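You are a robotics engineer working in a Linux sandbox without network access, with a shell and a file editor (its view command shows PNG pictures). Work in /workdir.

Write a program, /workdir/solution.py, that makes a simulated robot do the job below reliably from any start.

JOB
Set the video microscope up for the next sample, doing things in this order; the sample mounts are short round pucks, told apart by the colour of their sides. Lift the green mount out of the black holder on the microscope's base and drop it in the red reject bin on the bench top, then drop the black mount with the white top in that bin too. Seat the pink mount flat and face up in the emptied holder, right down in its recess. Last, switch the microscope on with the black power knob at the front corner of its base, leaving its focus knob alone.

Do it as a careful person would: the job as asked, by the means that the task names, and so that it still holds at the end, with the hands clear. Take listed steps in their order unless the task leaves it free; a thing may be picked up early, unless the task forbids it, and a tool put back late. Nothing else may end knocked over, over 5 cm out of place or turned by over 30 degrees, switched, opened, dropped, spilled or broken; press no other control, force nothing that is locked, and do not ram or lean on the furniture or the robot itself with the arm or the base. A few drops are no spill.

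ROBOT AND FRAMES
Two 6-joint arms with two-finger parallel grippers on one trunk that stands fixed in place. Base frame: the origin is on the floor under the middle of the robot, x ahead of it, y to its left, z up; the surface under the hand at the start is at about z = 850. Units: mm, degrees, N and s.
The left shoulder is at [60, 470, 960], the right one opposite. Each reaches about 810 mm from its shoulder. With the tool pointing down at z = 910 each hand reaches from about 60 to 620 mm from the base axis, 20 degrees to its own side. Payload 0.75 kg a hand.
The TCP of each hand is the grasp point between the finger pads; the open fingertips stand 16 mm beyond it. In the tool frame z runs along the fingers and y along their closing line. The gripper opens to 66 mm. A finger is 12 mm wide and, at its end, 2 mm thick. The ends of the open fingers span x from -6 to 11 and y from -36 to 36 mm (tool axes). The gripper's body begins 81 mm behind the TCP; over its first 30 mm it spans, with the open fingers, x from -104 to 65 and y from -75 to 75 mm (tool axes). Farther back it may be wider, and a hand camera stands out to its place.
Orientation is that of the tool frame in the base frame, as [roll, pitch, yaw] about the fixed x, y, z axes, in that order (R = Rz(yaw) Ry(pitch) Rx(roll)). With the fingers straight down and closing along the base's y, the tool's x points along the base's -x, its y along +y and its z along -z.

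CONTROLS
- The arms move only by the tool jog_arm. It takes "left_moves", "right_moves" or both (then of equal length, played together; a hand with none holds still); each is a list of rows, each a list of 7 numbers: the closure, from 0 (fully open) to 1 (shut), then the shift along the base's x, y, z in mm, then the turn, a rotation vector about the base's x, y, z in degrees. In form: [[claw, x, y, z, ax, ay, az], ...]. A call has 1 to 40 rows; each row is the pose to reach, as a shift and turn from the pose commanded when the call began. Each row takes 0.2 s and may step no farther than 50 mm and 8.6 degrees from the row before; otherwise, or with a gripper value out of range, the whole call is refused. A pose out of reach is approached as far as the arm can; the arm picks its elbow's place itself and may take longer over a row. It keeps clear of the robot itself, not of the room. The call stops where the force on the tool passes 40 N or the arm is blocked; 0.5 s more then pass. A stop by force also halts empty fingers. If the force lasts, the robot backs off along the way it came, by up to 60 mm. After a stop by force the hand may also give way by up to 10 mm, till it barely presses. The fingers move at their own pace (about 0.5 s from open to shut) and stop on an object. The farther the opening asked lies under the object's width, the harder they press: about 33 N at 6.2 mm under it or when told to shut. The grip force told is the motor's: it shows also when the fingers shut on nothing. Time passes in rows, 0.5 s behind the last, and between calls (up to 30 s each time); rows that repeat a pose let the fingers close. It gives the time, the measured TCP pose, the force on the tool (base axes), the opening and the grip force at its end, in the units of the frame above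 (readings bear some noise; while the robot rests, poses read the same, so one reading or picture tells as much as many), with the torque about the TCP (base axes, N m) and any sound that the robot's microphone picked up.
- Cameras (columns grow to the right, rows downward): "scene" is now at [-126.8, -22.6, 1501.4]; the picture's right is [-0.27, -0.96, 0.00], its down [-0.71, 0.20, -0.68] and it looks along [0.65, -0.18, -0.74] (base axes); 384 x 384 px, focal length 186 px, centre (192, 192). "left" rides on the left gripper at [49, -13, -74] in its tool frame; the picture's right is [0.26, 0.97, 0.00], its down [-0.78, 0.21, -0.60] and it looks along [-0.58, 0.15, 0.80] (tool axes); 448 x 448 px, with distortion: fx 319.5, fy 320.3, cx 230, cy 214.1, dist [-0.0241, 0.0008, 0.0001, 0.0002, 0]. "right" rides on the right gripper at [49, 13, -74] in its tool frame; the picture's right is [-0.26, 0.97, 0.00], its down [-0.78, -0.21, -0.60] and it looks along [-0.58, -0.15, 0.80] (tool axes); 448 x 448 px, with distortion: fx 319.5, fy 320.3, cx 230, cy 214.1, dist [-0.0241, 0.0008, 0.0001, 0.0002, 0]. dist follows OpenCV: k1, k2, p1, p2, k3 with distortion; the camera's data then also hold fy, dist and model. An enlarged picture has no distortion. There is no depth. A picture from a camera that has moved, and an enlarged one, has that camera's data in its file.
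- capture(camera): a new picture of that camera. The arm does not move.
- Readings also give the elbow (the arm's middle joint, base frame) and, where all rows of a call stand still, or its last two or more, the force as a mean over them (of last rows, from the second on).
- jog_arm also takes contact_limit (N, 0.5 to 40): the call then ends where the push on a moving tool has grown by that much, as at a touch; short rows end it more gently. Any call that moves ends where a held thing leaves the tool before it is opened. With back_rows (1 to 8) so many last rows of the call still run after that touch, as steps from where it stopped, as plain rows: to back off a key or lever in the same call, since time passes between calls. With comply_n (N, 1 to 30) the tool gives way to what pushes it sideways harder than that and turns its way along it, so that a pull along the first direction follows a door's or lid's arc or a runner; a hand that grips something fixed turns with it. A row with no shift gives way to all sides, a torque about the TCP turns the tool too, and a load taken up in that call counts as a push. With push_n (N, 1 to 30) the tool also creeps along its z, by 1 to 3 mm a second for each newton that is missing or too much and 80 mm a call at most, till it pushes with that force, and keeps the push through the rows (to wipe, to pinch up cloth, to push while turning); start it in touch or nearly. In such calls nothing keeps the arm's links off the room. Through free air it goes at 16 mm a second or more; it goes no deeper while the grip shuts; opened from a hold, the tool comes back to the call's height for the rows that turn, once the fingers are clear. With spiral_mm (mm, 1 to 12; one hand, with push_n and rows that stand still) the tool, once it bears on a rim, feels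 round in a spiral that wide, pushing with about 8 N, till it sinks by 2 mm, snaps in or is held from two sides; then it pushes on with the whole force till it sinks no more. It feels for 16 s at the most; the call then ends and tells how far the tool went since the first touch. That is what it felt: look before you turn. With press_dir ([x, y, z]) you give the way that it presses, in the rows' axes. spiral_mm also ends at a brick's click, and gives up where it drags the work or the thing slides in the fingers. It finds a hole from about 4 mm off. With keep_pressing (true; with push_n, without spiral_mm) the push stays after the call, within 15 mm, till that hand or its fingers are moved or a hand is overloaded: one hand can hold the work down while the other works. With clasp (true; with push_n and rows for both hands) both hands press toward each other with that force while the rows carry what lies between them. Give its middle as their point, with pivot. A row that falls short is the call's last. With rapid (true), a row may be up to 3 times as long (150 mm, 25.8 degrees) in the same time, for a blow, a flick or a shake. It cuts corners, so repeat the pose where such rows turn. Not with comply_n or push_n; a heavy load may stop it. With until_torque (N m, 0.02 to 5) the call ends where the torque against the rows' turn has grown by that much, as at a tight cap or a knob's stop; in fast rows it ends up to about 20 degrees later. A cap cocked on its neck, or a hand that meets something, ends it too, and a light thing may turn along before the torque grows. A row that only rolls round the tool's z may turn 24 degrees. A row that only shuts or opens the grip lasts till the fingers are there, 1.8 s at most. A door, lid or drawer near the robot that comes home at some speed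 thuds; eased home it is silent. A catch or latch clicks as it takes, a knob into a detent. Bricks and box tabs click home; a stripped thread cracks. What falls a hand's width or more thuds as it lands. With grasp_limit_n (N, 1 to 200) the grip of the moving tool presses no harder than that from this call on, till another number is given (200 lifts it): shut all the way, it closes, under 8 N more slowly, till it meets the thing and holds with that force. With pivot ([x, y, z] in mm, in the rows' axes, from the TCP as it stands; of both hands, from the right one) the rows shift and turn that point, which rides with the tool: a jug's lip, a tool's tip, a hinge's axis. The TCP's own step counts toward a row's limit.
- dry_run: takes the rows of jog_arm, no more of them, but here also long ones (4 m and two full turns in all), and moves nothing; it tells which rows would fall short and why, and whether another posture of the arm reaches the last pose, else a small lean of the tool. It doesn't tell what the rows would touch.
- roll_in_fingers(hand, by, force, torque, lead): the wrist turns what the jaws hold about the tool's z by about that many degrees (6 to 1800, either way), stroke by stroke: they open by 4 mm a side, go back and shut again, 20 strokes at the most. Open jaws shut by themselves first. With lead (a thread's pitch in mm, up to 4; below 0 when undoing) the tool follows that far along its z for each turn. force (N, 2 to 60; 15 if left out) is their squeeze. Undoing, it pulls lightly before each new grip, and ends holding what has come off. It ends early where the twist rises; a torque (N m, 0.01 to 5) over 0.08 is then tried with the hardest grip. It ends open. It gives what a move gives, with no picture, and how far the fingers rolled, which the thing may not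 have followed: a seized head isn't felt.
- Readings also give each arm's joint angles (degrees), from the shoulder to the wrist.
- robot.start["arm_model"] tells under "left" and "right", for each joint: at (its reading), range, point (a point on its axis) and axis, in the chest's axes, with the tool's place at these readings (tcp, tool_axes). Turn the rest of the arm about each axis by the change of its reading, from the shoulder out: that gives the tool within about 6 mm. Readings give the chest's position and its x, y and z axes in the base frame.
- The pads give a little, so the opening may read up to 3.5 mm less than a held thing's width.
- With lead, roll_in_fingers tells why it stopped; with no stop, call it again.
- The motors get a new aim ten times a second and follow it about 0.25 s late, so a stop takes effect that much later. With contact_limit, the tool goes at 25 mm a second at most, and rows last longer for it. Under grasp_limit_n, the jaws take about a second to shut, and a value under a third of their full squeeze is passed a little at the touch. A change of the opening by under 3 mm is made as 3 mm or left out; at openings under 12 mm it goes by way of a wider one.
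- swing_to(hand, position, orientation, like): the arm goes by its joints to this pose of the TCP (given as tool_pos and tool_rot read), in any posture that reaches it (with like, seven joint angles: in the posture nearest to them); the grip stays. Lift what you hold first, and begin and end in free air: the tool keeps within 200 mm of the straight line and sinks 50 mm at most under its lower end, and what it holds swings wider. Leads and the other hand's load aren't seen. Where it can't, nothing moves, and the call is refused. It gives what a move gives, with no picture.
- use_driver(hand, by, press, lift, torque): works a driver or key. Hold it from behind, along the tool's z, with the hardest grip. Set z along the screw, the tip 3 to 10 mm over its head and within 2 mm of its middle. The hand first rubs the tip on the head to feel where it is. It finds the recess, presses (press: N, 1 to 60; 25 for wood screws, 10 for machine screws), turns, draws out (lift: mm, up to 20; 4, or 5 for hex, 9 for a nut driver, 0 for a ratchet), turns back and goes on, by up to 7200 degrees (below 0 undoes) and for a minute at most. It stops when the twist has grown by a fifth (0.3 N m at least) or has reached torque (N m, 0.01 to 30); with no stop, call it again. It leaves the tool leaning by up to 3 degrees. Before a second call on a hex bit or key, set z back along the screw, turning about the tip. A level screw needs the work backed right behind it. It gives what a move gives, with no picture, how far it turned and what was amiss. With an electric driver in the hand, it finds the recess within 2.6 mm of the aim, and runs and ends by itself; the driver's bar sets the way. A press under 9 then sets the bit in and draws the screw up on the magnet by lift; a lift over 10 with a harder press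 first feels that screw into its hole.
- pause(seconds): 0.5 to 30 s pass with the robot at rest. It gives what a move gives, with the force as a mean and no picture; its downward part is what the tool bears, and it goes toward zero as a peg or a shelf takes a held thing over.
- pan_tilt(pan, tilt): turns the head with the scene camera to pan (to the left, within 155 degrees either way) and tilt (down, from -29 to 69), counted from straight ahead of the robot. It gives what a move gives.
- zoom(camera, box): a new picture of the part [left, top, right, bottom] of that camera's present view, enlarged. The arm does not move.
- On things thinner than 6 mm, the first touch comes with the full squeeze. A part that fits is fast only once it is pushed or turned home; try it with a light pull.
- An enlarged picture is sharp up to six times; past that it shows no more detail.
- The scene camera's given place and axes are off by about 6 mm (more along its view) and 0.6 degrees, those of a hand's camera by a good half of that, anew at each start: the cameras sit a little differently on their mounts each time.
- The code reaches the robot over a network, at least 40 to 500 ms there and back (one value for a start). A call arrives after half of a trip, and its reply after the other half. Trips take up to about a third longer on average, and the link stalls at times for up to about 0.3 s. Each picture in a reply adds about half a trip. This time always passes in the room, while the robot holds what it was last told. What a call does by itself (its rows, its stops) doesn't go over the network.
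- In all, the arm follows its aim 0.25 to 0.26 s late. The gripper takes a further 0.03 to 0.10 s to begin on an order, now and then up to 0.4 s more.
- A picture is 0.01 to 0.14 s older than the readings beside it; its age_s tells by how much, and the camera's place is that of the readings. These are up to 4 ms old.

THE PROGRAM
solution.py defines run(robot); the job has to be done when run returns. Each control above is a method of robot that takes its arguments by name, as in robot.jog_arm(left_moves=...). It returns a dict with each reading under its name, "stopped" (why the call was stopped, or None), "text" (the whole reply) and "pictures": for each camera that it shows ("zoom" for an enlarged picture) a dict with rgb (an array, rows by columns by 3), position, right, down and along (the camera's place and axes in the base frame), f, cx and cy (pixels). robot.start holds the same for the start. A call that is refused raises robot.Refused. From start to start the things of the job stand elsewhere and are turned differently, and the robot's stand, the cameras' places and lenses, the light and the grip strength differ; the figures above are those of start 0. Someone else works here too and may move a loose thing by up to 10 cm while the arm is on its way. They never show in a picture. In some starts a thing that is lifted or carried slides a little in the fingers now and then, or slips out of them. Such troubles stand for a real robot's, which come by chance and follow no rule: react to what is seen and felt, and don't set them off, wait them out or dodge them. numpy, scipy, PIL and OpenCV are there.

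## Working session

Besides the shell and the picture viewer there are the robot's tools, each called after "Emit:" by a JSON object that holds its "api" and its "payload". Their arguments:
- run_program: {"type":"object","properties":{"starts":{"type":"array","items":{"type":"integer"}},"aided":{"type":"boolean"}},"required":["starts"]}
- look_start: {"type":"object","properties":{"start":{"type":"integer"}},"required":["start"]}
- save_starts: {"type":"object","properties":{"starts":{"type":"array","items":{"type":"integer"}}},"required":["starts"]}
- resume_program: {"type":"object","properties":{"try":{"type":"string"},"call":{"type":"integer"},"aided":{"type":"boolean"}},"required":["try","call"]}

Start 0 reads:
t: 0.0
left_tool_pos: [300.4, 470.0, 1165.1]
left_tool_rot: [179.9, -0.5, -179.9]
left_contact_force: [-1.0, -0.5, 0.0]
left_torque: [0.0, -0.05, 0.01]
left_gripper_width: 66.1
left_grasp_force: 0.0
left_joint angles: [0.1, -18.8, 0.0, 88.9, -0.1, 110.4, 0.1]
left_elbow: [19.9, 469.9, 1263.0]
right_tool_pos: [290.0, -204.7, 1167.1]
right_tool_rot: [-179.5, -0.3, 180.0]
right_contact_force: [0.3, 0.5, 0.6]
right_torque: [-0.05, 0.03, 0.01]
right_gripper_width: 66.1
right_grasp_force: 0.1
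right_joint angles: [49.1, 2.7, 0.0, 65.8, -0.1, 112.0, 49.1]
right_elbow: [108.0, -414.0, 1257.0]
chest position: [-0.0, 0.1, 959.9]
chest axes: [[1.0, 0.0, 0.0], [0.0, 1.0, 0.0], [0.0, 0.0, 1.0]]
head pan, tilt: [-15.8, 47.4]
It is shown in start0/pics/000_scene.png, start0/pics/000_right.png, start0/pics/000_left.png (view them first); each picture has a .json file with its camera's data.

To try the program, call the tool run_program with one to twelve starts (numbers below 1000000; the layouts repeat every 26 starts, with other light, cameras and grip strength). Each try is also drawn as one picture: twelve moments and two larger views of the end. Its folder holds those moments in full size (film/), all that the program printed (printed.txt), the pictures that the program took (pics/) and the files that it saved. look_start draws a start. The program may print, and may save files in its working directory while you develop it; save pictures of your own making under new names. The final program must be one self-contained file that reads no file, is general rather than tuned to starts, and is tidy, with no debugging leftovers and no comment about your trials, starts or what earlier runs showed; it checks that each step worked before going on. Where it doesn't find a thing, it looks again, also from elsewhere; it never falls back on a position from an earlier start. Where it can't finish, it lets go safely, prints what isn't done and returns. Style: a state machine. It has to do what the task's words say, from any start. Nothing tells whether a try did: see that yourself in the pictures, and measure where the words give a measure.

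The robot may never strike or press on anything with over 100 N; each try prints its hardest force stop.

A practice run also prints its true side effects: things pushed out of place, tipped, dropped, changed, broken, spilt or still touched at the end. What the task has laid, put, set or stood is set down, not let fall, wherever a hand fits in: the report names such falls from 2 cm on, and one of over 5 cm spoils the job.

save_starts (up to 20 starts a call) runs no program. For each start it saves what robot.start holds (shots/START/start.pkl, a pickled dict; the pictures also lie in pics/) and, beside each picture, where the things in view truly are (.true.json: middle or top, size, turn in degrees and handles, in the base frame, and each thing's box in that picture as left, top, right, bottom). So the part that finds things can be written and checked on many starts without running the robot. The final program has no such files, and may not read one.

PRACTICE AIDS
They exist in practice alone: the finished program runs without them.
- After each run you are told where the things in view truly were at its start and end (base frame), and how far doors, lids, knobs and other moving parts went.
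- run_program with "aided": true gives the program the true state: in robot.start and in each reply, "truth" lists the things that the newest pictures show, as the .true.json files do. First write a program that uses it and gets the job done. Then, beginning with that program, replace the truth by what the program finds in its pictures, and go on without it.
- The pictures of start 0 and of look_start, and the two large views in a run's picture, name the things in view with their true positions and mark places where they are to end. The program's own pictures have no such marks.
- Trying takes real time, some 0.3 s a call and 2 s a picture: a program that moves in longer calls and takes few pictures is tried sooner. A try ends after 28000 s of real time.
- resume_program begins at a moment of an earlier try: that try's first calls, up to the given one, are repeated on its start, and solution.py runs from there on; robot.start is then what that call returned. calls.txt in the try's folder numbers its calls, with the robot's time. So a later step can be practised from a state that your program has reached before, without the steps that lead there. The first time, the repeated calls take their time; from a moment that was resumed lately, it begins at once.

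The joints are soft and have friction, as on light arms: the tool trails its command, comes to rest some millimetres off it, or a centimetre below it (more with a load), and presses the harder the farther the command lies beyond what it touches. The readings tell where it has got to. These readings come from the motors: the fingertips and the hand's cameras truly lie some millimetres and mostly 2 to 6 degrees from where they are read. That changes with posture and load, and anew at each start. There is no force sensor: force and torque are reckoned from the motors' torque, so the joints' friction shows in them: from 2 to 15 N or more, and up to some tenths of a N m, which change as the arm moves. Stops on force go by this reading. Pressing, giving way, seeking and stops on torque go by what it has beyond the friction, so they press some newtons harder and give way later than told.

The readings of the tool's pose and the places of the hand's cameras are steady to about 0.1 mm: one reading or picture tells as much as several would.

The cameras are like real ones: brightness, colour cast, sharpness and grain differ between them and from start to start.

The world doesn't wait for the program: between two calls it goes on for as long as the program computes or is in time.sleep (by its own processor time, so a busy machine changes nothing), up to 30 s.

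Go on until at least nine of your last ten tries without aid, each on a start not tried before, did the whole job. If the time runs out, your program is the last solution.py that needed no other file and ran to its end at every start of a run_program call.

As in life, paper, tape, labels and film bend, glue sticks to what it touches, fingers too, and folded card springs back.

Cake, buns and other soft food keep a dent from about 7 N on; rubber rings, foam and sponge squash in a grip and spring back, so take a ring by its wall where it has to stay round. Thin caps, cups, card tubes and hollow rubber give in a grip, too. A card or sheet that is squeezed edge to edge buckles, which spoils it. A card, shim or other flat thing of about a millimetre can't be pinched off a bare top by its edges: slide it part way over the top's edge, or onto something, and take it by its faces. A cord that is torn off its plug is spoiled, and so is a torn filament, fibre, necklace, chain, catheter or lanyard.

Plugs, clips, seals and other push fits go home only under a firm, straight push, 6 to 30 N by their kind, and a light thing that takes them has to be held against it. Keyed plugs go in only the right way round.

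```bash
cd /workdir; ls -laR . | head -60; cat start0/pics/*.json; nproc; free -g; python3 -c "import cv2, scipy, numpy; print(cv2.__version__, scipy.__version__, numpy.__version__)"; python3 --version
```

```text
.:
total 16
drwxr-xr-x  4 agent agent 4096 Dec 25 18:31 .
drwxr-xr-x 22 root  root  4096 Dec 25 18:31 ..
drwxr-xr-x  2 agent agent 4096 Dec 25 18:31 pics
drwxr-xr-x  3 agent agent 4096 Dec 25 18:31 start0

./pics:
total 8
drwxr-xr-x 2 agent agent 4096 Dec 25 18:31 .
drwxr-xr-x 4 agent agent 4096 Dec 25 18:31 ..

./start0:
total 12
drwxr-xr-x 3 agent agent 4096 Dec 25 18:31 .
drwxr-xr-x 4 agent agent 4096 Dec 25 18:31 ..
drwxr-xr-x 2 agent agent 4096 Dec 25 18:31 pics

./start0/pics:
total 744
drwxr-xr-x 2 agent agent   4096 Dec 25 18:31 .
drwxr-xr-x 3 agent agent   4096 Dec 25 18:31 ..
-rw-r--r-- 1 agent agent    274 Jan  1  1970 000_left.json
-rw-r--r-- 1 agent agent 250882 Jan  1  1970 000_left.png
-rw-r--r-- 1 agent agent    274 Jan  1  1970 000_right.json
-rw-r--r-- 1 agent agent 271606 Jan  1  1970 000_right.png
-rw-r--r-- 1 agent agent    195 Jan  1  1970 000_scene.json
-rw-r--r-- 1 agent agent 212561 Jan  1  1970 000_scene.png
{"position": [253.0, 457.4, 1239.7], "right": [-0.2592, 0.9658, 0.0038], "down": [0.7809, 0.2073, 0.5893], "along": [0.5684, 0.1557, -0.8079], "f": 319.5, "cx": 230.0, "cy": 214.1, "fy": 320.3, "dist": [-0.0241, 0.0008, 0.0001, 0.0002, 0], "model": "radial", "age_s": 0.108}{"position": [241.8, -191.1, 1241.4], "right": [0.2556, 0.9667, -0.0099], "down": [0.7792, -0.2, 0.5942], "along": [0.5724, -0.1597, -0.8043], "f": 319.5, "cx": 230.0, "cy": 214.1, "fy": 320.3, "dist": [-0.0241, 0.0008, 0.0001, 0.0002, 0], "model": "radial", "age_s": 0.118}{"position": [-126.8, -22.6, 1501.4], "right": [-0.2717, -0.9624, 0.0], "down": [-0.7084,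 0.2, -0.6769], "along": [0.6514, -0.1839, -0.7361], "f": 186.5, "cx": 192.0, "cy": 192.0, "age_s": 0.096}2
               total        used        free      shared  buff/cache   available
Mem:               3           0           3           0           0           3
Swap:              0           0           0
4.12.0 1.16.1 2.3.5
Python 3.13.15
```

View /workdir/start0/pics/000_scene.png

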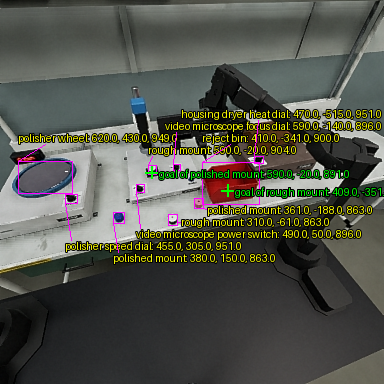

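View /workdir/start0/pics/000_right.png

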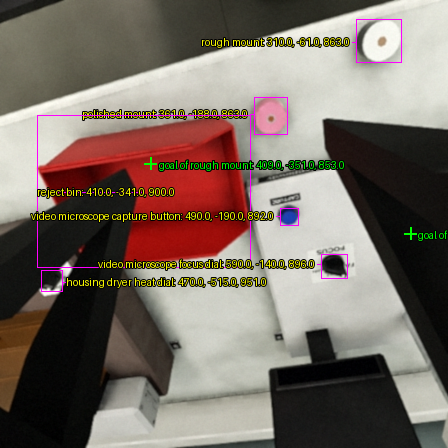

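View /workdir/start0/pics/000_left.png

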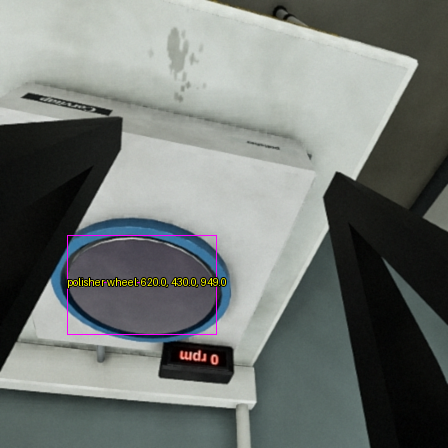

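Emit:
{"api": "save_starts", "payload": {"starts": [0,1,2,3,4,5,6,7,8,9,10,11,12,13,14,15,16,17,18,19]}}

```text
shots/0: start.pkl, pics/000_scene.true.json, pics/000_right.true.json, pics/000_left.true.json
shots/1: start.pkl, pics/000_scene.true.json, pics/000_right.true.json, pics/000_left.true.json
shots/2: start.pkl, pics/000_scene.true.json, pics/000_right.true.json, pics/000_left.true.json
shots/3: start.pkl, pics/000_scene.true.json, pics/000_right.true.json, pics/000_left.true.json
shots/4: start.pkl, pics/000_scene.true.json, pics/000_right.true.json, pics/000_left.true.json
shots/5: start.pkl, pics/000_scene.true.json, pics/000_right.true.json, pics/000_left.true.json
shots/6: start.pkl, pics/000_scene.true.json, pics/000_right.true.json, pics/000_left.true.json
shots/7: start.pkl, pics/000_scene.true.json, pics/000_right.true.json, pics/000_left.true.json
shots/8: start.pkl, pics/000_scene.true.json, pics/000_right.true.json, pics/000_left.true.json
shots/9: start.pkl, pics/000_scene.true.json, pics/000_right.true.json, pics/000_left.true.json
shots/10: start.pkl, pics/000_scene.true.json, pics/000_right.true.json, pics/000_left.true.json
shots/11: start.pkl, pics/000_scene.true.json, pics/000_right.true.json, pics/000_left.true.json
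shots/12: start.pkl, pics/000_scene.true.json, pics/000_right.true.json, pics/000_left.true.json
shots/13: start.pkl, pics/000_scene.true.json, pics/000_right.true.json, pics/000_left.true.json
shots/14: start.pkl, pics/000_scene.true.json, pics/000_right.true.json, pics/000_left.true.json
shots/15: start.pkl, pics/000_scene.true.json, pics/000_right.true.json, pics/000_left.true.json
shots/16: start.pkl, pics/000_scene.true.json, pics/000_right.true.json, pics/000_left.true.json
shots/17: start.pkl, pics/000_scene.true.json, pics/000_right.true.json, pics/000_left.true.json
shots/18: start.pkl, pics/000_scene.true.json, pics/000_right.true.json, pics/000_left.true.json
shots/19: start.pkl, pics/000_scene.true.json, pics/000_right.true.json, pics/000_left.true.json
```

Emit:
{"api": "save_starts", "payload": {"starts": [20,21,22,23,24,25]}}

```text
shots/20: start.pkl, pics/000_scene.true.json, pics/000_right.true.json, pics/000_left.true.json
shots/21: start.pkl, pics/000_scene.true.json, pics/000_right.true.json, pics/000_left.true.json
shots/22: start.pkl, pics/000_scene.true.json, pics/000_right.true.json, pics/000_left.true.json
shots/23: start.pkl, pics/000_scene.true.json, pics/000_right.true.json, pics/000_left.true.json
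shots/24: start.pkl, pics/000_scene.true.json, pics/000_right.true.json, pics/000_left.true.json
shots/25: start.pkl, pics/000_scene.true.json, pics/000_right.true.json, pics/000_left.true.json
```

```bash
cd /workdir; cat shots/0/pics/000_scene.true.json; echo; python3 -c "
import pickle
d=pickle.load(open('shots/0/start.pkl','rb'))
for k,v in d.items():
    if k=='pictures':
        for c,p in v.items(): print(c,{a:(b.shape if a=='rgb' else b) for a,b in p.items()})
    else: print(k,repr(v))
"
```

```text
{"time_s": 0.0, "things": [{"name": "rough mount", "centre": [590.0, -20.0, 904.0], "size": [37.0, 37.0, 26.0], "yaw": 0.0, "tilt": 0, "foot_top_z": [891.0, 917.0], "box": [148, 165, 156, 174]}, {"name": "micrograph bench reject bin", "top": [409.0, -351.0, 853.0], "size": [130.0, 178.0], "yaw": 175.0}, {"name": "rough mount", "centre": [310.0, -61.0, 863.0], "size": [37.0, 37.0, 26.0], "yaw": 145.0, "tilt": 0, "foot_top_z": [850.0, 876.0], "box": [168, 214, 177, 225]}, {"name": "polished mount", "centre": [361.0, -188.0, 863.0], "size": [37.0, 37.0, 26.0], "yaw": -54.0, "tilt": 0, "foot_top_z": [850.0, 876.0], "box": [194, 198, 203, 208]}, {"name": "video microscope stage", "top": [590.0, -20.0, 891.0], "size": [44.0, 44.0], "yaw": -90.0}, {"name": "video microscope power switch", "centre": [490.0, 50.0, 896.0], "handles": [[490.0, 50.0, 904.0]], "moves": "turns", "axis": [0.0, 0.0, -1.0], "pivot": [490.0, 50.0, 885.0], "now": 0.0, "shut_open": [0.0, 90.0], "box": [136, 184, 144, 192]}, {"name": "polisher speed dial", "centre": [455.0, 305.0, 951.0], "handles": [[455.0, 305.0, 959.0]], "moves": "turns", "axis": [0.0, 0.0, -1.0], "pivot": [455.0, 305.0, 940.0], "now": 0.0, "shut_open": [0.0, 120.0], "box": [65, 194, 77, 203]}, {"name": "reject bin", "centre": [410.0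, -341.0, 900.0], "size": [140.0, 210.0, 100.0], "yaw": 175.0, "tilt": 0, "foot_top_z": [850.0, 950.0], "box": [202, 162, 259, 204]}, {"name": "video microscope capture button", "centre": [490.0, -190.0, 892.0], "handles": [[490.0, -190.0, 898.0]], "moves": "slides", "axis": [0.0, 0.0, -1.0], "now": -0.0, "shut_open": [0.0, 5.0]}, {"name": "polisher wheel", "centre": [620.0, 430.0, 949.0], "moves": "turns", "axis": [0.0, 0.0, 1.0], "pivot": [620.0, 430.0, 950.0], "now": 0.0, "shut_open": [0.0, 360.0], "box": [18, 161, 72, 193]}, {"name": "video microscope focus dial", "centre": [590.0, -140.0, 896.0], "handles": [[590.0, -140.0, 904.0]], "moves": "turns", "axis": [0.0, 0.0, -1.0], "pivot": [590.0, -140.0, 885.0], "now": 0.0, "shut_open": [0.0, 120.0], "box": [173, 164, 180, 170]}, {"name": "housing dryer heat dial", "centre": [470.0, -515.0, 951.0], "handles": [[470.0, -515.0, 959.0]], "moves": "turns", "axis": [0.0, 0.0, -1.0], "pivot": [470.0, -515.0, 940.0], "now": 0.0, "shut_open": [0.0, 120.0], "box": [254, 156, 263, 163]}, {"name": "polished mount", "centre": [380.0, 150.0, 863.0], "size": [37.0, 37.0, 26.0], "yaw": 0.0, "tilt": 0, "foot_top_z": [850.0, 876.0], "box": [113, 212, 124, 223]}]}
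stopped None
text 't: 0.0\nleft_tool_pos: [300.4, 470.0, 1165.1]\nleft_tool_rot: [179.9, -0.5, -179.9]\nleft_contact_force: [-1.0, -0.5, 0.0]\nleft_torque: [0.0, -0.05, 0.01]\nleft_gripper_width: 66.1\nleft_grasp_force: 0.0\nleft_joint angles: [0.1, -18.8, 0.0, 88.9, -0.1, 110.4, 0.1]\nleft_elbow: [19.9, 469.9, 1263.0]\nright_tool_pos: [290.0, -204.7, 1167.1]\nright_tool_rot: [-179.5, -0.3, 180.0]\nright_contact_force: [0.3, 0.5, 0.6]\nright_torque: [-0.05, 0.03, 0.01]\nright_gripper_width: 66.1\nright_grasp_force: 0.1\nright_joint angles: [49.1, 2.7, 0.0, 65.8, -0.1, 112.0, 49.1]\nright_elbow: [108.0, -414.0, 1257.0]\nchest position: [-0.0, 0.1, 959.9]\nchest axes: [[1.0, 0.0, 0.0], [0.0, 1.0, 0.0], [0.0, 0.0, 1.0]]\nhead pan, tilt: [-15.8, 47.4]'
t 0.0
left_tool_pos [300.4, 470.0, 1165.1]
left_tool_rot [179.9, -0.5, -179.9]
left_contact_force [-1.0, -0.5, 0.0]
left_torque [0.0, -0.05, 0.01]
left_gripper_width 66.1
left_grasp_force 0.0
left_joint angles [0.1, -18.8, 0.0, 88.9, -0.1, 110.4, 0.1]
left_elbow [19.9, 469.9, 1263.0]
right_tool_pos [290.0, -204.7, 1167.1]
right_tool_rot [-179.5, -0.3, 180.0]
right_contact_force [0.3, 0.5, 0.6]
right_torque [-0.05, 0.03, 0.01]
right_gripper_width 66.1
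right_grasp_force 0.1
right_joint angles [49.1, 2.7, 0.0, 65.8, -0.1, 112.0, 49.1]
right_elbow [108.0, -414.0, 1257.0]
chest position [-0.0, 0.1, 959.9]
chest axes [[1.0, 0.0, 0.0], [0.0, 1.0, 0.0], [0.0, 0.0, 1.0]]
head pan, tilt [-15.8, 47.4]
scene {'position': array([-126.8,  -22.6, 1501.4]), 'right': array([-0.2717, -0.9624,  0.    ]), 'down': array([-0.7084,  0.2   , -0.6769]), 'along': array([ 0.6514, -0.1839, -0.7361]), 'f': 186.5, 'cx': 192.0, 'cy': 192.0, 'age_s': 0.096, 'rgb': (384, 384, 3)}
right {'position': array([ 241.8, -191.1, 1241.4]), 'right': array([ 0.2556,  0.9667, -0.0099]), 'down': array([ 0.7792, -0.2   ,  0.5942]), 'along': array([ 0.5724, -0.1597, -0.8043]), 'f': 319.5, 'cx': 230.0, 'cy': 214.1, 'fy': 320.3, 'dist': array([-0.0241,  0.0008,  0.0001,  0.0002,  0.    ]), 'model': 'radial', 'age_s': 0.118, 'rgb': (448, 448, 3)}
left {'position': array([ 253. ,  457.4, 1239.7]), 'right': array([-0.2592,  0.9658,  0.0038]), 'down': array([0.7809, 0.2073, 0.5893]), 'along': array([ 0.5684,  0.1557, -0.8079]), 'f': 319.5, 'cx': 230.0, 'cy': 214.1, 'fy': 320.3, 'dist': array([-0.0241,  0.0008,  0.0001,  0.0002,  0.    ]), 'model': 'radial', 'age_s': 0.108, 'rgb': (448, 448, 3)}
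arm_model {'left': {'at': [0.07, -18.76, 0.0, 88.91, -0.08, 110.36, 0.13], 'range': [[-175.0, 175.0], [-104.0, 70.0], [0.0, 0.0], [2.0, 178.0], [-175.0, 175.0], [-105.0, 126.0], [-175.0, 175.0]], 'point': [[60.0, 470.0, -48.1], [60.0, 470.0, 0.0], [60.0, 470.0, 0.0], [19.9, 470.1, 303.2], [208.0, 469.8, 371.1], [302.1, 469.7, 405.1], [301.2, 469.8, 300.3]], 'axis': [[0.0, 0.0, -1.0], [0.0013, 1.0, 0.0], [0.0, 0.0, 0.0], [0.0013, 1.0, 0.0], [-0.9406, 0.0012, -0.3396], [0.0008, 1.0, 0.0014], [0.0088, -0.0014, 1.0]], 'slides': [False, False, False, False, False, False, False], 'tcp': [300.4, 470.0, 205.3], 'tool_axes': [[-1.0, -0.0023, 0.008], [-0.0023, 1.0, 0.0014], [-0.008, 0.0014, -1.0]]}, 'right': {'at': [49.13, 2.71, 0.0, 65.79, -0.09, 112.05, 49.1], 'range': [[-175.0, 175.0], [-104.0, 70.0], [0.0, 0.0], [2.0, 178.0], [-175.0, 175.0], [-105.0, 126.0], [-175.0, 175.0]], 'point': [[60.0, -470.0, -48.0], [60.0, -470.0, 0.0], [60.0, -470.0, 0.0], [108.2, -414.3, 296.8], [230.0, -273.6, 370.1], [290.8, -203.2, 406.8], [290.3, -204.1, 302.0]], 'axis': [[0.0, 0.0, 1.0], [-0.7562, 0.6543, 0.0], [0.0, 0.0, 0.0], [-0.7562, 0.6543, 0.0], [0.6088, 0.7036, 0.3665], [-0.7559, 0.6547, -0.0014], [-0.0052, -0.0082, -1.0]], 'slides': [False, False, False, False, False, False, False], 'tcp': [289.9, -204.8, 207.1], 'tool_axes': [[-1.0, 0.0008, 0.0044], [0.0007, 1.0, -0.0082], [-0.0044, -0.0082, -1.0]]}}
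```

```bash
cd /workdir; mkdir -p dev; cat > dev/montage.py <<'E'
import cv2, numpy as np, sys
def montage(files, out, cols=4, scale=1.0, labels=None, crop=None):
    ims=[]
    for i,f in enumerate(files):
        im=cv2.imread(f) if isinstance(f,str) else f
        if crop: im=im[crop[1]:crop[3],crop[0]:crop[2]]
        im=cv2.resize(im,None,fx=scale,fy=scale,interpolation=cv2.INTER_CUBIC if scale>1 else cv2.INTER_AREA)
        if labels: cv2.putText(im,str(labels[i]),(4,16),0,0.55,(0,255,255),2)
        ims.append(im)
    h=max(i.shape[0] for i in ims); w=max(i.shape[1] for i in ims)
    rows=(len(ims)+cols-1)//cols
    M=np.zeros((rows*h,cols*w,3),np.uint8)
    for i,im in enumerate(ims):
        M[i//cols*h:i//cols*h+im.shape[0], i%cols*w:i%cols*w+im.shape[1]]=im
    cv2.imwrite(out,M)
if __name__=='__main__':
    montage(sys.argv[4:],sys.argv[1],int(sys.argv[2]),float(sys.argv[3]),[f.split('/')[-1][:-4] for f in sys.argv[4:]])
E
python3 -c "
import sys; sys.path.insert(0,'dev')
from montage import *
montage([f'shots/{i}/pics/000_scene.png' for i in range(12)],'dev/m1.png',4,1.0,list(range(12)))
montage([f'shots/{i}/pics/000_scene.png' for i in range(12,26)],'dev/m2.png',4,1.0,list(range(12,26)))
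"
```

```text
(no output)
```

View /workdir/dev/m1.png

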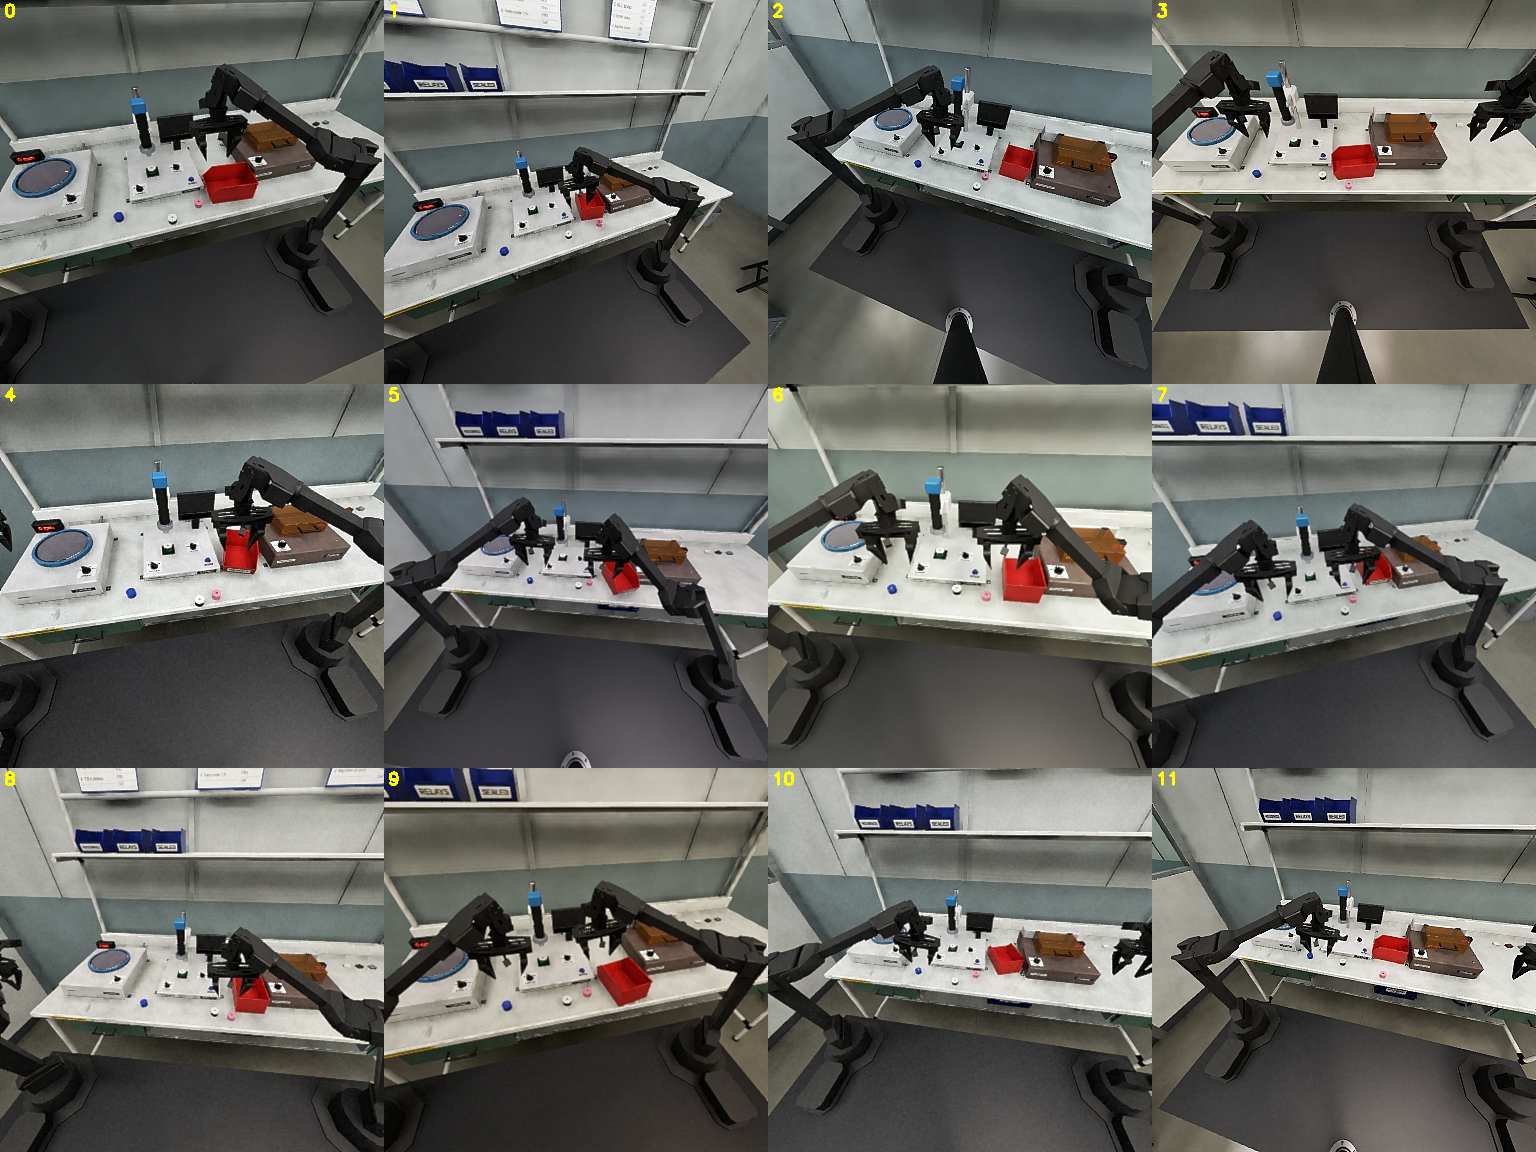

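View /workdir/dev/m2.png

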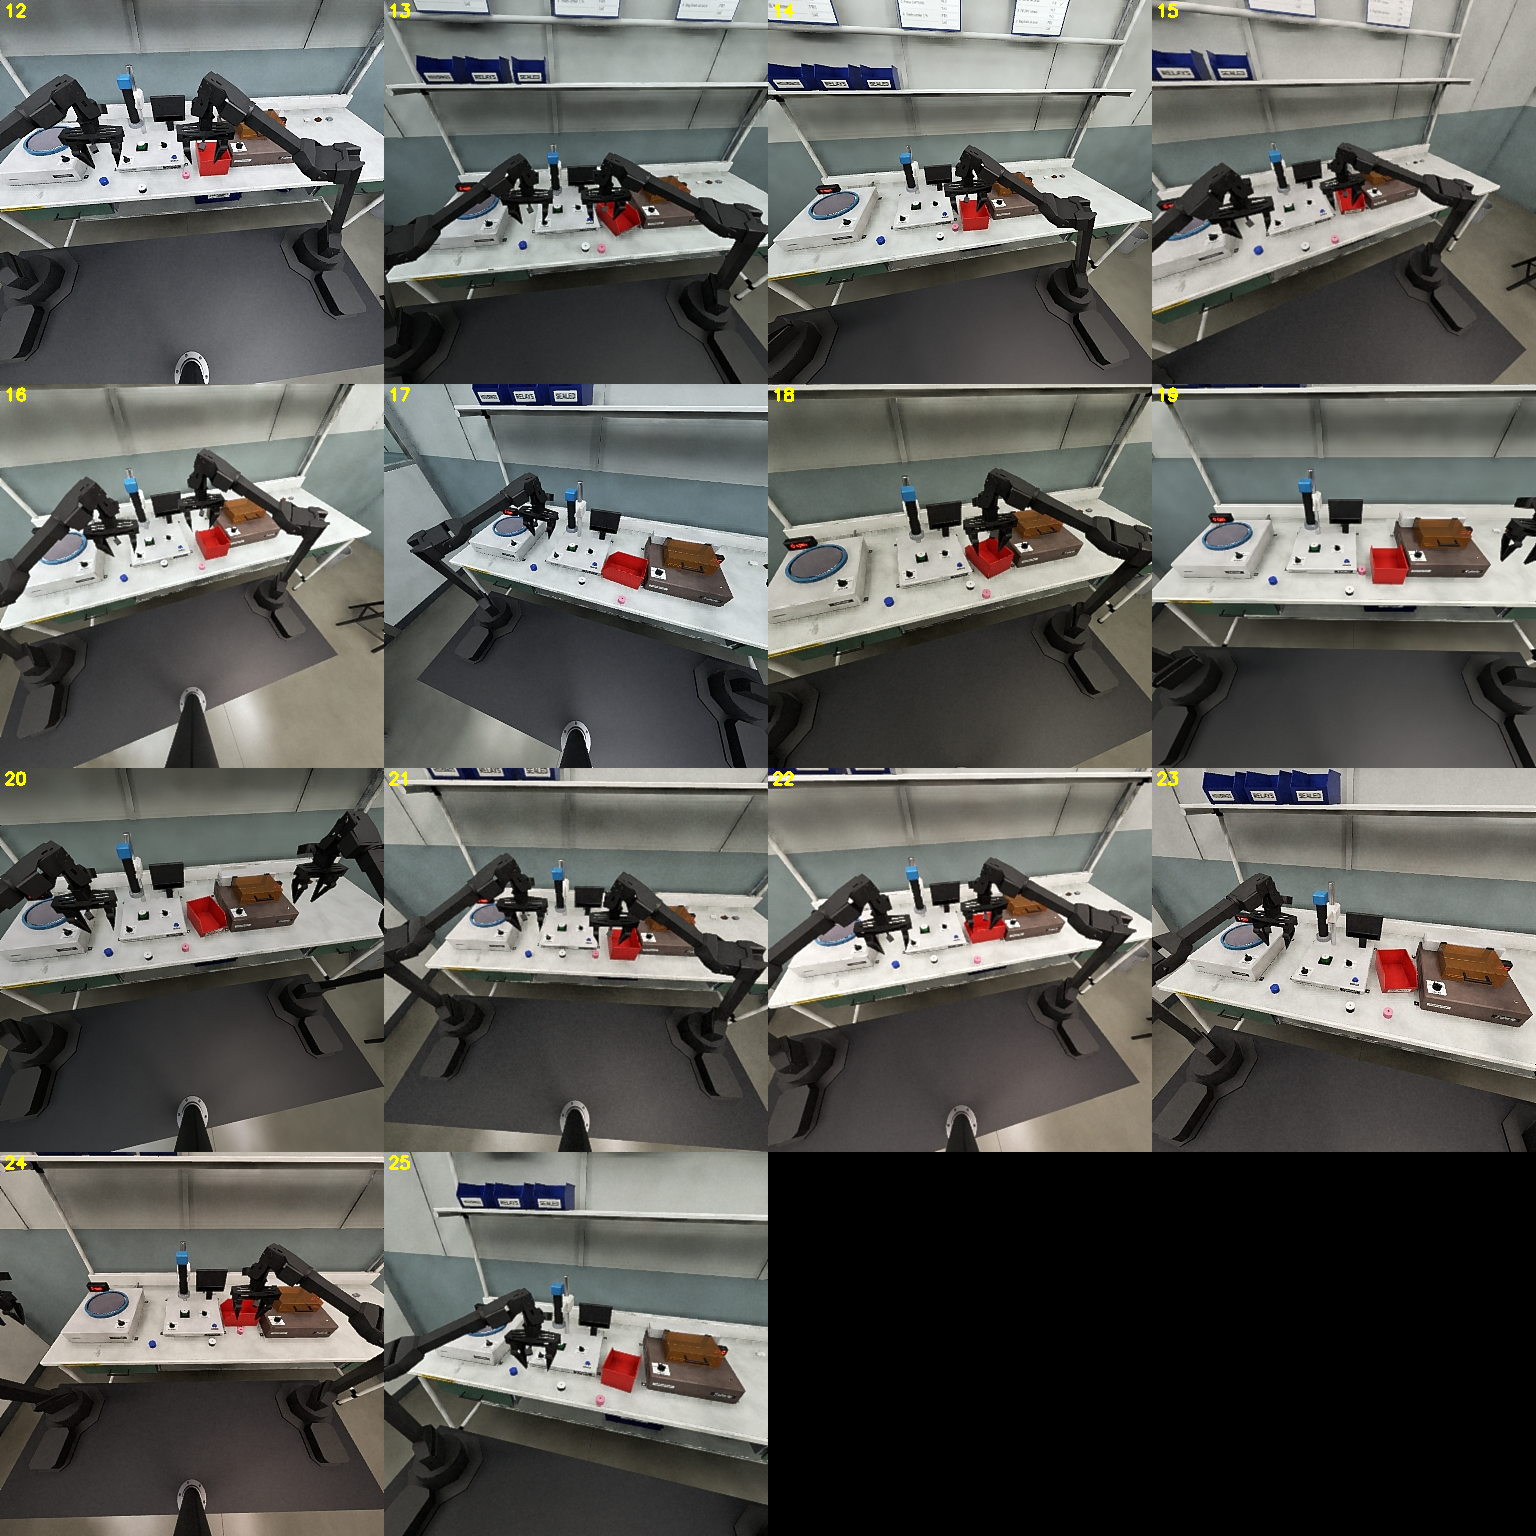

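```bash
cd /workdir; python3 -c "
import pickle, json
for i in range(26):
    d=pickle.load(open(f'shots/{i}/start.pkl','rb'))
    T=json.load(open(f'shots/{i}/pics/000_scene.true.json'))['things']
    print(i,'L',d['left_tool_pos'],'R',d['right_tool_pos'],d['head pan, tilt'],d['chest position'], d['pictures']['scene']['f'])
    s=''
    for t in T:
        n=t['name'].replace('video microscope','vm').replace('micrograph bench','mb')
        if 'polisher' in n or 'dryer' in n or 'mb' in n: continue
        p=t.get('centre',t.get('top'))
        s+=f' | {n} {[int(x) for x in p]}'+(f' y{t[\"yaw\"]:.0f}' if ('bin' in n or 'stage' in n) else '')+(str(t['size']) if (('mount' in n and t['size']!=[37,37,26]) or ('bin' in n and t['size']!=[140,210,100])) else '')
    print('   ',s)
"
```

```text
0 L [300.4, 470.0, 1165.1] R [290.0, -204.7, 1167.1] [-15.8, 47.4] [-0.0, 0.1, 959.9] 186.5
     | rough mount [590, -20, 904] | rough mount [310, -61, 863] | polished mount [361, -188, 863] | vm stage [590, -20, 891] y-90 | vm power switch [490, 50, 896] | reject bin [410, -341, 900] y175 | vm capture button [490, -190, 892] | vm focus dial [590, -140, 896] | polished mount [380, 150, 863]
1 L [300.1, 469.9, 1158.5] R [291.0, -202.6, 1137.2] [-21.1, 37.1] [-0.3, -0.0, 959.8] 144.3
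     | rough mount [590, -20, 904] | rough mount [359, -175, 863] | polished mount [372, -369, 863] | vm stage [590, -20, 891] y-90 | vm power switch [490, 50, 896] | vm capture button [490, -190, 892] | reject bin [528, -369, 900] y81 | vm focus dial [590, -140, 896] | polished mount [380, 150, 863]
2 L [272.2, 227.1, 1137.2] R [300.5, -470.3, 1158.5] [18.6, 55.6] [0.0, 0.0, 960.0] 152.7
     | rough mount [590, 280, 904] | rough mount [332, 90, 863] | polished mount [412, 64, 863] | vm stage [590, 280, 891] y-90 | vm power switch [490, 350, 896] | vm capture button [490, 110, 892] | polished mount [380, 450, 863] | vm focus dial [590, 160, 896]
3 L [339.1, 306.7, 1137.7] R [300.5, -469.9, 1158.7] [0.2, 57.2] [-0.0, 0.1, 960.1] 152.6
     | rough mount [590, 280, 904] | rough mount [368, 106, 863] | polished mount [308, -28, 863] | vm stage [590, 280, 891] y-90 | vm power switch [490, 350, 896] | polished mount [380, 450, 863]
4 L [396.5, 470.1, 1133.5] R [284.7, -210.9, 1137.6] [-9.2, 49.1] [-0.1, -0.2, 960.0] 191.3
     | rough mount [590, -20, 904] | rough mount [296, -115, 863] | polished mount [315, -188, 863] | vm stage [590, -20, 891] y-90 | vm power switch [490, 50, 896] | vm capture button [490, -190, 892] | reject bin [507, -343, 900] y-108 | vm focus dial [590, -140, 896] | polished mount [380, 150, 863]
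5 L [295.9, 194.9, 1161.6] R [285.0, -54.3, 1135.0] [5.9, 43.5] [0.1, 0.0, 960.1] 147.9
     | rough mount [690, 180, 904] | rough mount [467, 51, 863] | polished mount [502, -13, 863] | vm stage [690, 180, 891] y-90 | vm power switch [590, 250, 896] | polished mount [480, 350, 863] | reject bin [530, -188, 900] y-70 | vm capture button [590, 10, 892]
6 L [276.9, 221.1, 1137.7] R [283.0, -65.7, 1135.3] [5.5, 45.8] [0.1, -0.2, 960.2] 198.5
     | rough mount [590, 180, 904] | rough mount [403, 80, 863] | polished mount [383, -42, 863] | vm stage [590, 180, 891] y-90 | vm power switch [490, 250, 896] | polished mount [380, 350, 863] | vm capture button [490, 10, 892] | reject bin [480, -180, 900] y90 | vm focus dial [590, 60, 896]
7 L [276.2, 90.7, 1136.5] R [256.8, -134.1, 1158.6] [-13.3, 39.6] [0.0, 0.1, 960.1] 175.0
     | rough mount [640, -20, 904] | rough mount [388, -154, 863] | polished mount [451, -212, 863] | vm stage [640, -20, 891] y-90 | vm power switch [540, 50, 896] | polished mount [430, 150, 863] | vm capture button [540, -190, 892]
8 L [244.7, 665.3, 1129.3] R [276.9, -85.9, 1136.0] [5.3, 34.3] [0.1, -0.0, 959.9] 166.4
     | rough mount [640, 130, 904] | rough mount [407, -58, 863] | polished mount [390, -136, 863] | vm stage [640, 130, 891] y-90 | vm power switch [540, 200, 896] | vm capture button [540, -40, 892] | reject bin [530, -230, 900] y90 | vm focus dial [640, 10, 896]
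9 L [278.1, 83.4, 1136.2] R [297.2, -192.7, 1136.6] [-12.7, 40.7] [-0.1, 0.1, 960.0] 189.0
     | rough mount [590, -20, 904] | rough mount [351, -93, 863] | polished mount [377, -187, 863] | vm stage [590, -20, 891] y-90 | vm power switch [490, 50, 896] | polished mount [380, 150, 863] | vm capture button [490, -190, 892] | reject bin [397, -347, 900] y100 | vm focus dial [590, -140, 896]
10 L [275.2, 223.9, 1137.1] R [300.8, -470.2, 1158.1] [8.5, 40.7] [-0.1, -0.0, 959.9] 152.7
     | rough mount [690, 180, 904] | rough mount [431, 122, 863] | polished mount [501, 11, 863] | vm stage [690, 180, 891] y-90 | vm power switch [590, 250, 896] | polished mount [480, 350, 863]
11 L [282.9, 213.9, 1137.1] R [300.7, -470.1, 1158.3] [13.4, 43.5] [-0.0, -0.0, 959.9] 148.8
     | rough mount [740, 230, 904] | rough mount [522, 179, 863] | polished mount [477, -68, 863] | vm stage [740, 230, 891] y-90 | vm power switch [640, 300, 896] | polished mount [530, 400, 863]
12 L [289.5, 203.8, 1136.9] R [277.7, -85.1, 1135.8] [-6.0, 50.9] [-0.0, 0.1, 959.9] 177.2
     | rough mount [690, 180, 904] | rough mount [415, 165, 863] | polished mount [483, -42, 863] | vm stage [690, 180, 891] y-90 | vm power switch [590, 250, 896] | polished mount [480, 350, 863] | reject bin [580, -180, 900] y90 | vm capture button [590, 10, 892]
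13 L [273.1, 98.6, 1136.0] R [256.5, -135.1, 1136.9] [-5.5, 36.0] [-0.1, 0.0, 959.9] 160.9
     | rough mount [590, 30, 904] | rough mount [338, -97, 863] | polished mount [324, -171, 863] | vm stage [590, 30, 891] y-90 | vm power switch [490, 100, 896] | polished mount [380, 200, 863] | vm capture button [490, -140, 892] | reject bin [498, -297, 900] y-69 | vm focus dial [590, -90, 896]
14 L [238.1, 671.0, 1129.3] R [268.3, -109.7, 1157.4] [-10.0, 35.1] [-0.0, 0.0, 959.8] 150.3
     | rough mount [640, 130, 904] | rough mount [403, -2, 863] | polished mount [448, -89, 863] | vm stage [640, 130, 891] y-90 | vm power switch [540, 200, 896] | reject bin [524, -206, 900] y87 | vm capture button [540, -40, 892]
15 L [276.8, 87.4, 1135.7] R [284.8, -210.8, 1137.3] [-22.5, 36.4] [-0.1, -0.1, 960.2] 160.1
     | rough mount [640, -20, 904] | rough mount [365, -53, 863] | polished mount [352, -195, 863] | vm stage [640, -20, 891] y-90 | vm power switch [540, 50, 896] | polished mount [430, 150, 863] | vm capture button [540, -190, 892] | reject bin [579, -374, 900] y-100 | vm focus dial [640, -140, 896]
16 L [272.0, 100.6, 1136.5] R [300.1, -188.4, 1157.6] [-16.8, 54.9] [-0.0, -0.0, 959.9] 143.1
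     | rough mount [590, 30, 904] | rough mount [414, -24, 863] | polished mount [333, -223, 863] | vm stage [590, 30, 891] y-90 | vm power switch [490, 100, 896] | polished mount [380, 200, 863] | vm capture button [490, -140, 892] | reject bin [480, -330, 900] y90 | vm focus dial [590, -90, 896]
17 L [344.4, 332.0, 1137.6] R [300.6, -470.1, 1158.6] [17.6, 48.5] [-0.2, 0.1, 959.9] 150.3
     | rough mount [590, 280, 904] | rough mount [370, 151, 863] | polished mount [315, -70, 863] | vm stage [590, 280, 891] y-90 | vm power switch [490, 350, 896] | polished mount [380, 450, 863]
18 L [397.3, 469.5, 1133.8] R [278.8, -219.0, 1137.2] [-15.6, 47.4] [-0.0, -0.1, 960.1] 179.7
     | rough mount [590, -20, 904] | rough mount [371, -208, 863] | polished mount [307, -261, 863] | vm stage [590, -20, 891] y-90 | vm power switch [490, 50, 896] | vm capture button [490, -190, 892] | reject bin [514, -342, 900] y106 | vm focus dial [590, -140, 896] | polished mount [380, 150, 863]
19 L [227.5, 679.8, 1130.2] R [300.8, -470.2, 1158.5] [1.2, 45.2] [0.0, -0.0, 960.1] 191.2
     | rough mount [690, 180, 904] | rough mount [424, -4, 863] | polished mount [551, -64, 863] | vm stage [690, 180, 891] y-90 | vm power switch [590, 250, 896]
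20 L [291.2, 203.0, 1136.8] R [300.5, -470.3, 1158.0] [-9.6, 53.3] [-0.1, 0.0, 960.0] 165.7
     | rough mount [640, 130, 904] | rough mount [377, 112, 863] | polished mount [399, -68, 863] | vm stage [640, 130, 891] y-90 | vm power switch [540, 200, 896] | polished mount [430, 300, 863]
21 L [295.0, 196.8, 1163.6] R [272.5, -98.9, 1135.9] [2.8, 50.1] [-0.2, -0.1, 960.0] 150.6
     | rough mount [640, 130, 904] | rough mount [440, 108, 863] | polished mount [446, -79, 863] | vm stage [640, 130, 891] y-90 | vm power switch [540, 200, 896] | polished mount [430, 300, 863] | vm capture button [540, -40, 892] | reject bin [530, -230, 900] y90
22 L [264.2, 119.9, 1136.0] R [297.4, -192.3, 1137.3] [-12.7, 50.0] [-0.1, -0.3, 960.3] 158.9
     | rough mount [640, 30, 904] | rough mount [421, 4, 863] | polished mount [368, -218, 863] | vm stage [640, 30, 891] y-90 | vm power switch [540, 100, 896] | polished mount [430, 200, 863] | vm capture button [540, -140, 892] | reject bin [571, -312, 900] y-179 | vm focus dial [640, -90, 896]
23 L [358.9, 360.7, 1137.6] R [300.3, -470.0, 1158.5] [13.1, 40.0] [0.0, -0.1, 960.1] 194.7
     | rough mount [590, 280, 904] | rough mount [360, 105, 863] | polished mount [368, -45, 863] | vm stage [590, 280, 891] y-90 | vm power switch [490, 350, 896] | polished mount [380, 450, 863] | vm focus dial [590, 160, 896]
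24 L [278.2, 626.8, 1130.1] R [290.3, -203.5, 1137.0] [-1.1, 51.6] [0.0, 0.1, 959.9] 152.5
     | rough mount [590, 30, 904] | rough mount [388, -119, 863] | polished mount [471, -290, 863] | vm stage [590, 30, 891] y-90 | vm capture button [490, -140, 892] | vm focus dial [590, -90, 896] | reject bin [590, -295, 900] y-179
25 L [277.7, 219.6, 1137.6] R [300.8, -469.7, 1158.0] [13.1, 35.9] [0.1, -0.1, 960.2] 195.3
     | rough mount [690, 280, 904] | rough mount [442, 201, 863] | polished mount [408, 24, 863] | vm stage [690, 280, 891] y-90 | vm power switch [590, 350, 896] | vm capture button [590, 110, 892] | polished mount [480, 450, 863]
```

```bash
cd /workdir; cat > solution.py <<'E'
import numpy as np
def proj(p,X):
    d=np.array(X,float)-p['position']
    z=d@p['along']
    return p['cx']+p['f']*(d@p['right'])/z, p['cy']+p['f']*(d@p['down'])/z
def run(robot):
    print([m for m in dir(robot) if not m.startswith('_')])
    T={t['name']:t for t in robot.start['truth']} if isinstance(robot.start['truth'],list) else None
    print(robot.start['truth'])
    st=np.array(T['video microscope stage']['top'])
    p=robot.start['pictures']['scene']
    for X,h in ((st+[0,0,80],64),(st,32),(st,12),(st+[-100,70,0],12),(st+[0,0,200],32)):
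        u,v=proj(p,X)
        r=robot.zoom(camera='scene',box=[u-h,v-h,u+h,v+h])
        z=r['pictures']['zoom']
        print(r.keys(), {k:(v.shape if k=='rgb' else v) for k,v in z.items()})
        print(r['text'])
E
```

```text
(no output)
```

Emit:
{"api": "run_program", "payload": {"starts": [19], "aided": true}}

```text
start 19: the program ran to its end; ended at 1 s after 5 calls; force stops 0; side effects: none; picture: runs/003_start19/film.png
truly, at the start (base frame, mm): rough mount middle [690.0, 180.0, 904.0], turned 0.0 degrees; rough mount middle [424.0, -4.0, 863.0], turned -49.0 degrees; polished mount middle [551.0, -64.0, 863.0], turned 96.0 degrees; video microscope stage top [690.0, 180.0, 891.0], turned -90.0 degrees; video microscope power switch middle [590.0, 250.0, 896.0], turned to 0.0 degrees (shut 0.0, open 90.0); housing dryer heat dial middle [570.0, -315.0, 951.0], turned to 0.0 degrees (shut 0.0, open 120.0); polisher speed dial middle [555.0, 505.0, 951.0], turned to 0.0 degrees (shut 0.0, open 120.0); housing dryer lid middle [690.0, -450.0, 991.0], turned to -0.0 degrees (shut 0.0, open 85.0)
truly, at the end (base frame, mm): rough mount middle [690.0, 180.0, 904.0], turned 0.0 degrees; rough mount middle [424.0, -4.0, 863.0], turned -49.0 degrees; polished mount middle [551.0, -64.0, 863.0], turned 96.0 degrees; video microscope stage top [690.0, 180.0, 891.0], turned -90.0 degrees; video microscope power switch middle [590.0, 250.0, 896.0], turned to 0.0 degrees (shut 0.0, open 90.0); housing dryer heat dial middle [570.0, -315.0, 951.0], turned to 0.0 degrees (shut 0.0, open 120.0); polisher speed dial middle [555.0, 505.0, 951.0], turned to 0.0 degrees (shut 0.0, open 120.0); housing dryer lid middle [690.0, -450.0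, 991.0], turned to -0.0 degrees (shut 0.0, open 85.0)
truly, parts that move: video microscope power switch turns from 0 (shut) to 90 (open) degrees: 0 at the start, 0 to 0 on the way, 0 at the end; housing dryer heat dial turns from 0 (shut) to 120 (open) degrees: 0 at the start, 0 to 0 on the way, 0 at the end; polisher speed dial turns from 0 (shut) to 120 (open) degrees: 0 at the start, 0 to 0 on the way, 0 at the end; housing dryer lid turns from 0 (shut) to 85 (open) degrees: -0 at the start, -0 to -0 on the way, -0 at the end
, 'now': 0.0, 'shut_open': [0.0, 120.0]}, {'name': 'polisher speed dial', 'centre': [555.0, 505.0, 951.0], 'handles': [[555.0, 505.0, 959.0]], 'moves': 'turns', 'axis': [0.0, 0.0, -1.0], 'pivot': [555.0, 505.0, 940.0], 'now': 0.0, 'shut_open': [0.0, 120.0]}, {'name': 'housing dryer lid', 'centre': [690.0, -450.0, 991.0], 'handles': [[594.0, -450.0, 988.0]], 'moves': 'turns', 'axis': [0.0, 1.0, 0.0], 'pivot': [790.0, -450.0, 1010.0], 'now': -0.0, 'shut_open': [0.0, 85.0]}]
dict_keys(['stopped', 'text', '3.00 times; it has an f, cx and cy of its own', 'truth', 'pictures']) {'position': array([-121.7,    1.7, 1504.6]), 'right': array([ 0.0201, -0.9998,  0.    ]), 'down': array([-0.7095, -0.0143, -0.7046]), 'along': array([ 0.7044,  0.0142, -0.7097]), 'f': 573.7, 'cx': 289.5, 'cy': 313.8, 'age_s': 0.048, 'rgb': (384, 384, 3)}
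3.00 times; it has an f, cx and cy of its own
dict_keys(['stopped', 'text', '6.00 times; it has an f, cx and cy of its own', 'truth', 'pictures']) {'position': array([-121.7,    1.7, 1504.6]), 'right': array([ 0.0201, -0.9998,  0.    ]), 'down': array([-0.7095, -0.0143, -0.7046]), 'along': array([ 0.7044,  0.0142, -0.7096]), 'f': 1147.3, 'cx': 376.2, 'cy': 358.2, 'age_s': 0.028, 'rgb': (384, 384, 3)}
6.00 times; it has an f, cx and cy of its own
dict_keys(['stopped', 'text', '16.00 times; it has an f, cx and cy of its own', 'truth', 'pictures']) {'position': array([-121.7,    1.7, 1504.6]), 'right': array([ 0.0201, -0.9998,  0.    ]), 'down': array([-0.7095, -0.0143, -0.7046]), 'along': array([ 0.7044,  0.0142, -0.7097]), 'f': 3059.5, 'cx': 683.2, 'cy': 635.2, 'age_s': 0.018, 'rgb': (384, 384, 3)}
16.00 times; it has an f, cx and cy of its own
dict_keys(['stopped', 'text', '16.00 times; it has an f, cx and cy of its own', 'truth', 'pictures']) {'position': array([-121.7,    1.7, 1504.6]), 'right': array([ 0.0201, -0.9998,  0.    ]), 'down': array([-0.7095, -0.0143, -0.7046]), 'along': array([ 0.7044,  0.0142, -0.7097]), 'f': 3059.5, 'cx': 953.6, 'cy': 440.0, 'age_s': 0.018, 'rgb': (384, 384, 3)}
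16.00 times; it has an f, cx and cy of its own
dict_keys(['stopped', 'text', '6.00 times; it has an f, cx and cy of its own', 'truth', 'pictures']) {'position': array([-121.7,    1.7, 1504.6]), 'right': array([ 0.0201, -0.9998,  0.    ]), 'down': array([-0.7095, -0.0143, -0.7046]), 'along': array([ 0.7044,  0.0142, -0.7097]), 'f': 1147.3, 'cx': 406.2, 'cy': 571.2, 'age_s': 0.028, 'rgb': (384, 384, 3)}
6.00 times; it has an f, cx and cy of its own
```

Emit:
{"api": "look_start", "payload": {"start": 19}}

```text
t: 0.0
left_tool_pos: [227.5, 679.8, 1130.2]
left_tool_rot: [-178.9, -0.9, -179.9]
left_contact_force: [0.4, 0.5, 1.0]
left_torque: [-0.03, -0.03, -0.01]
left_gripper_width: 66.0
left_grasp_force: 0.1
left_joint angles: [-51.4, -14.8, 0.0, 92.4, -0.1, 104.0, -51.3]
left_elbow: [48.2, 454.9, 1265.1]
right_tool_pos: [300.8, -470.2, 1158.5]
right_tool_rot: [-179.9, -0.3, -179.8]
right_contact_force: [-0.2, 0.4, 0.5]
right_torque: [-0.02, 0.07, 0.01]
right_gripper_width: 66.0
right_grasp_force: 0.1
right_joint angles: [0.1, -19.2, 0.0, 90.7, -0.1, 108.9, -0.2]
right_elbow: [17.0, -469.9, 1263.0]
chest position: [0.0, -0.0, 960.1]
chest axes: [[1.0, 0.0, 0.0], [0.0, 1.0, 0.0], [0.0, 0.0, 1.0]]
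head pan, tilt: [1.2, 45.2]
pictures: runs/004_start19/pics/000_scene.png, runs/004_start19/pics/000_right.png, runs/004_start19/pics/000_left.png
```

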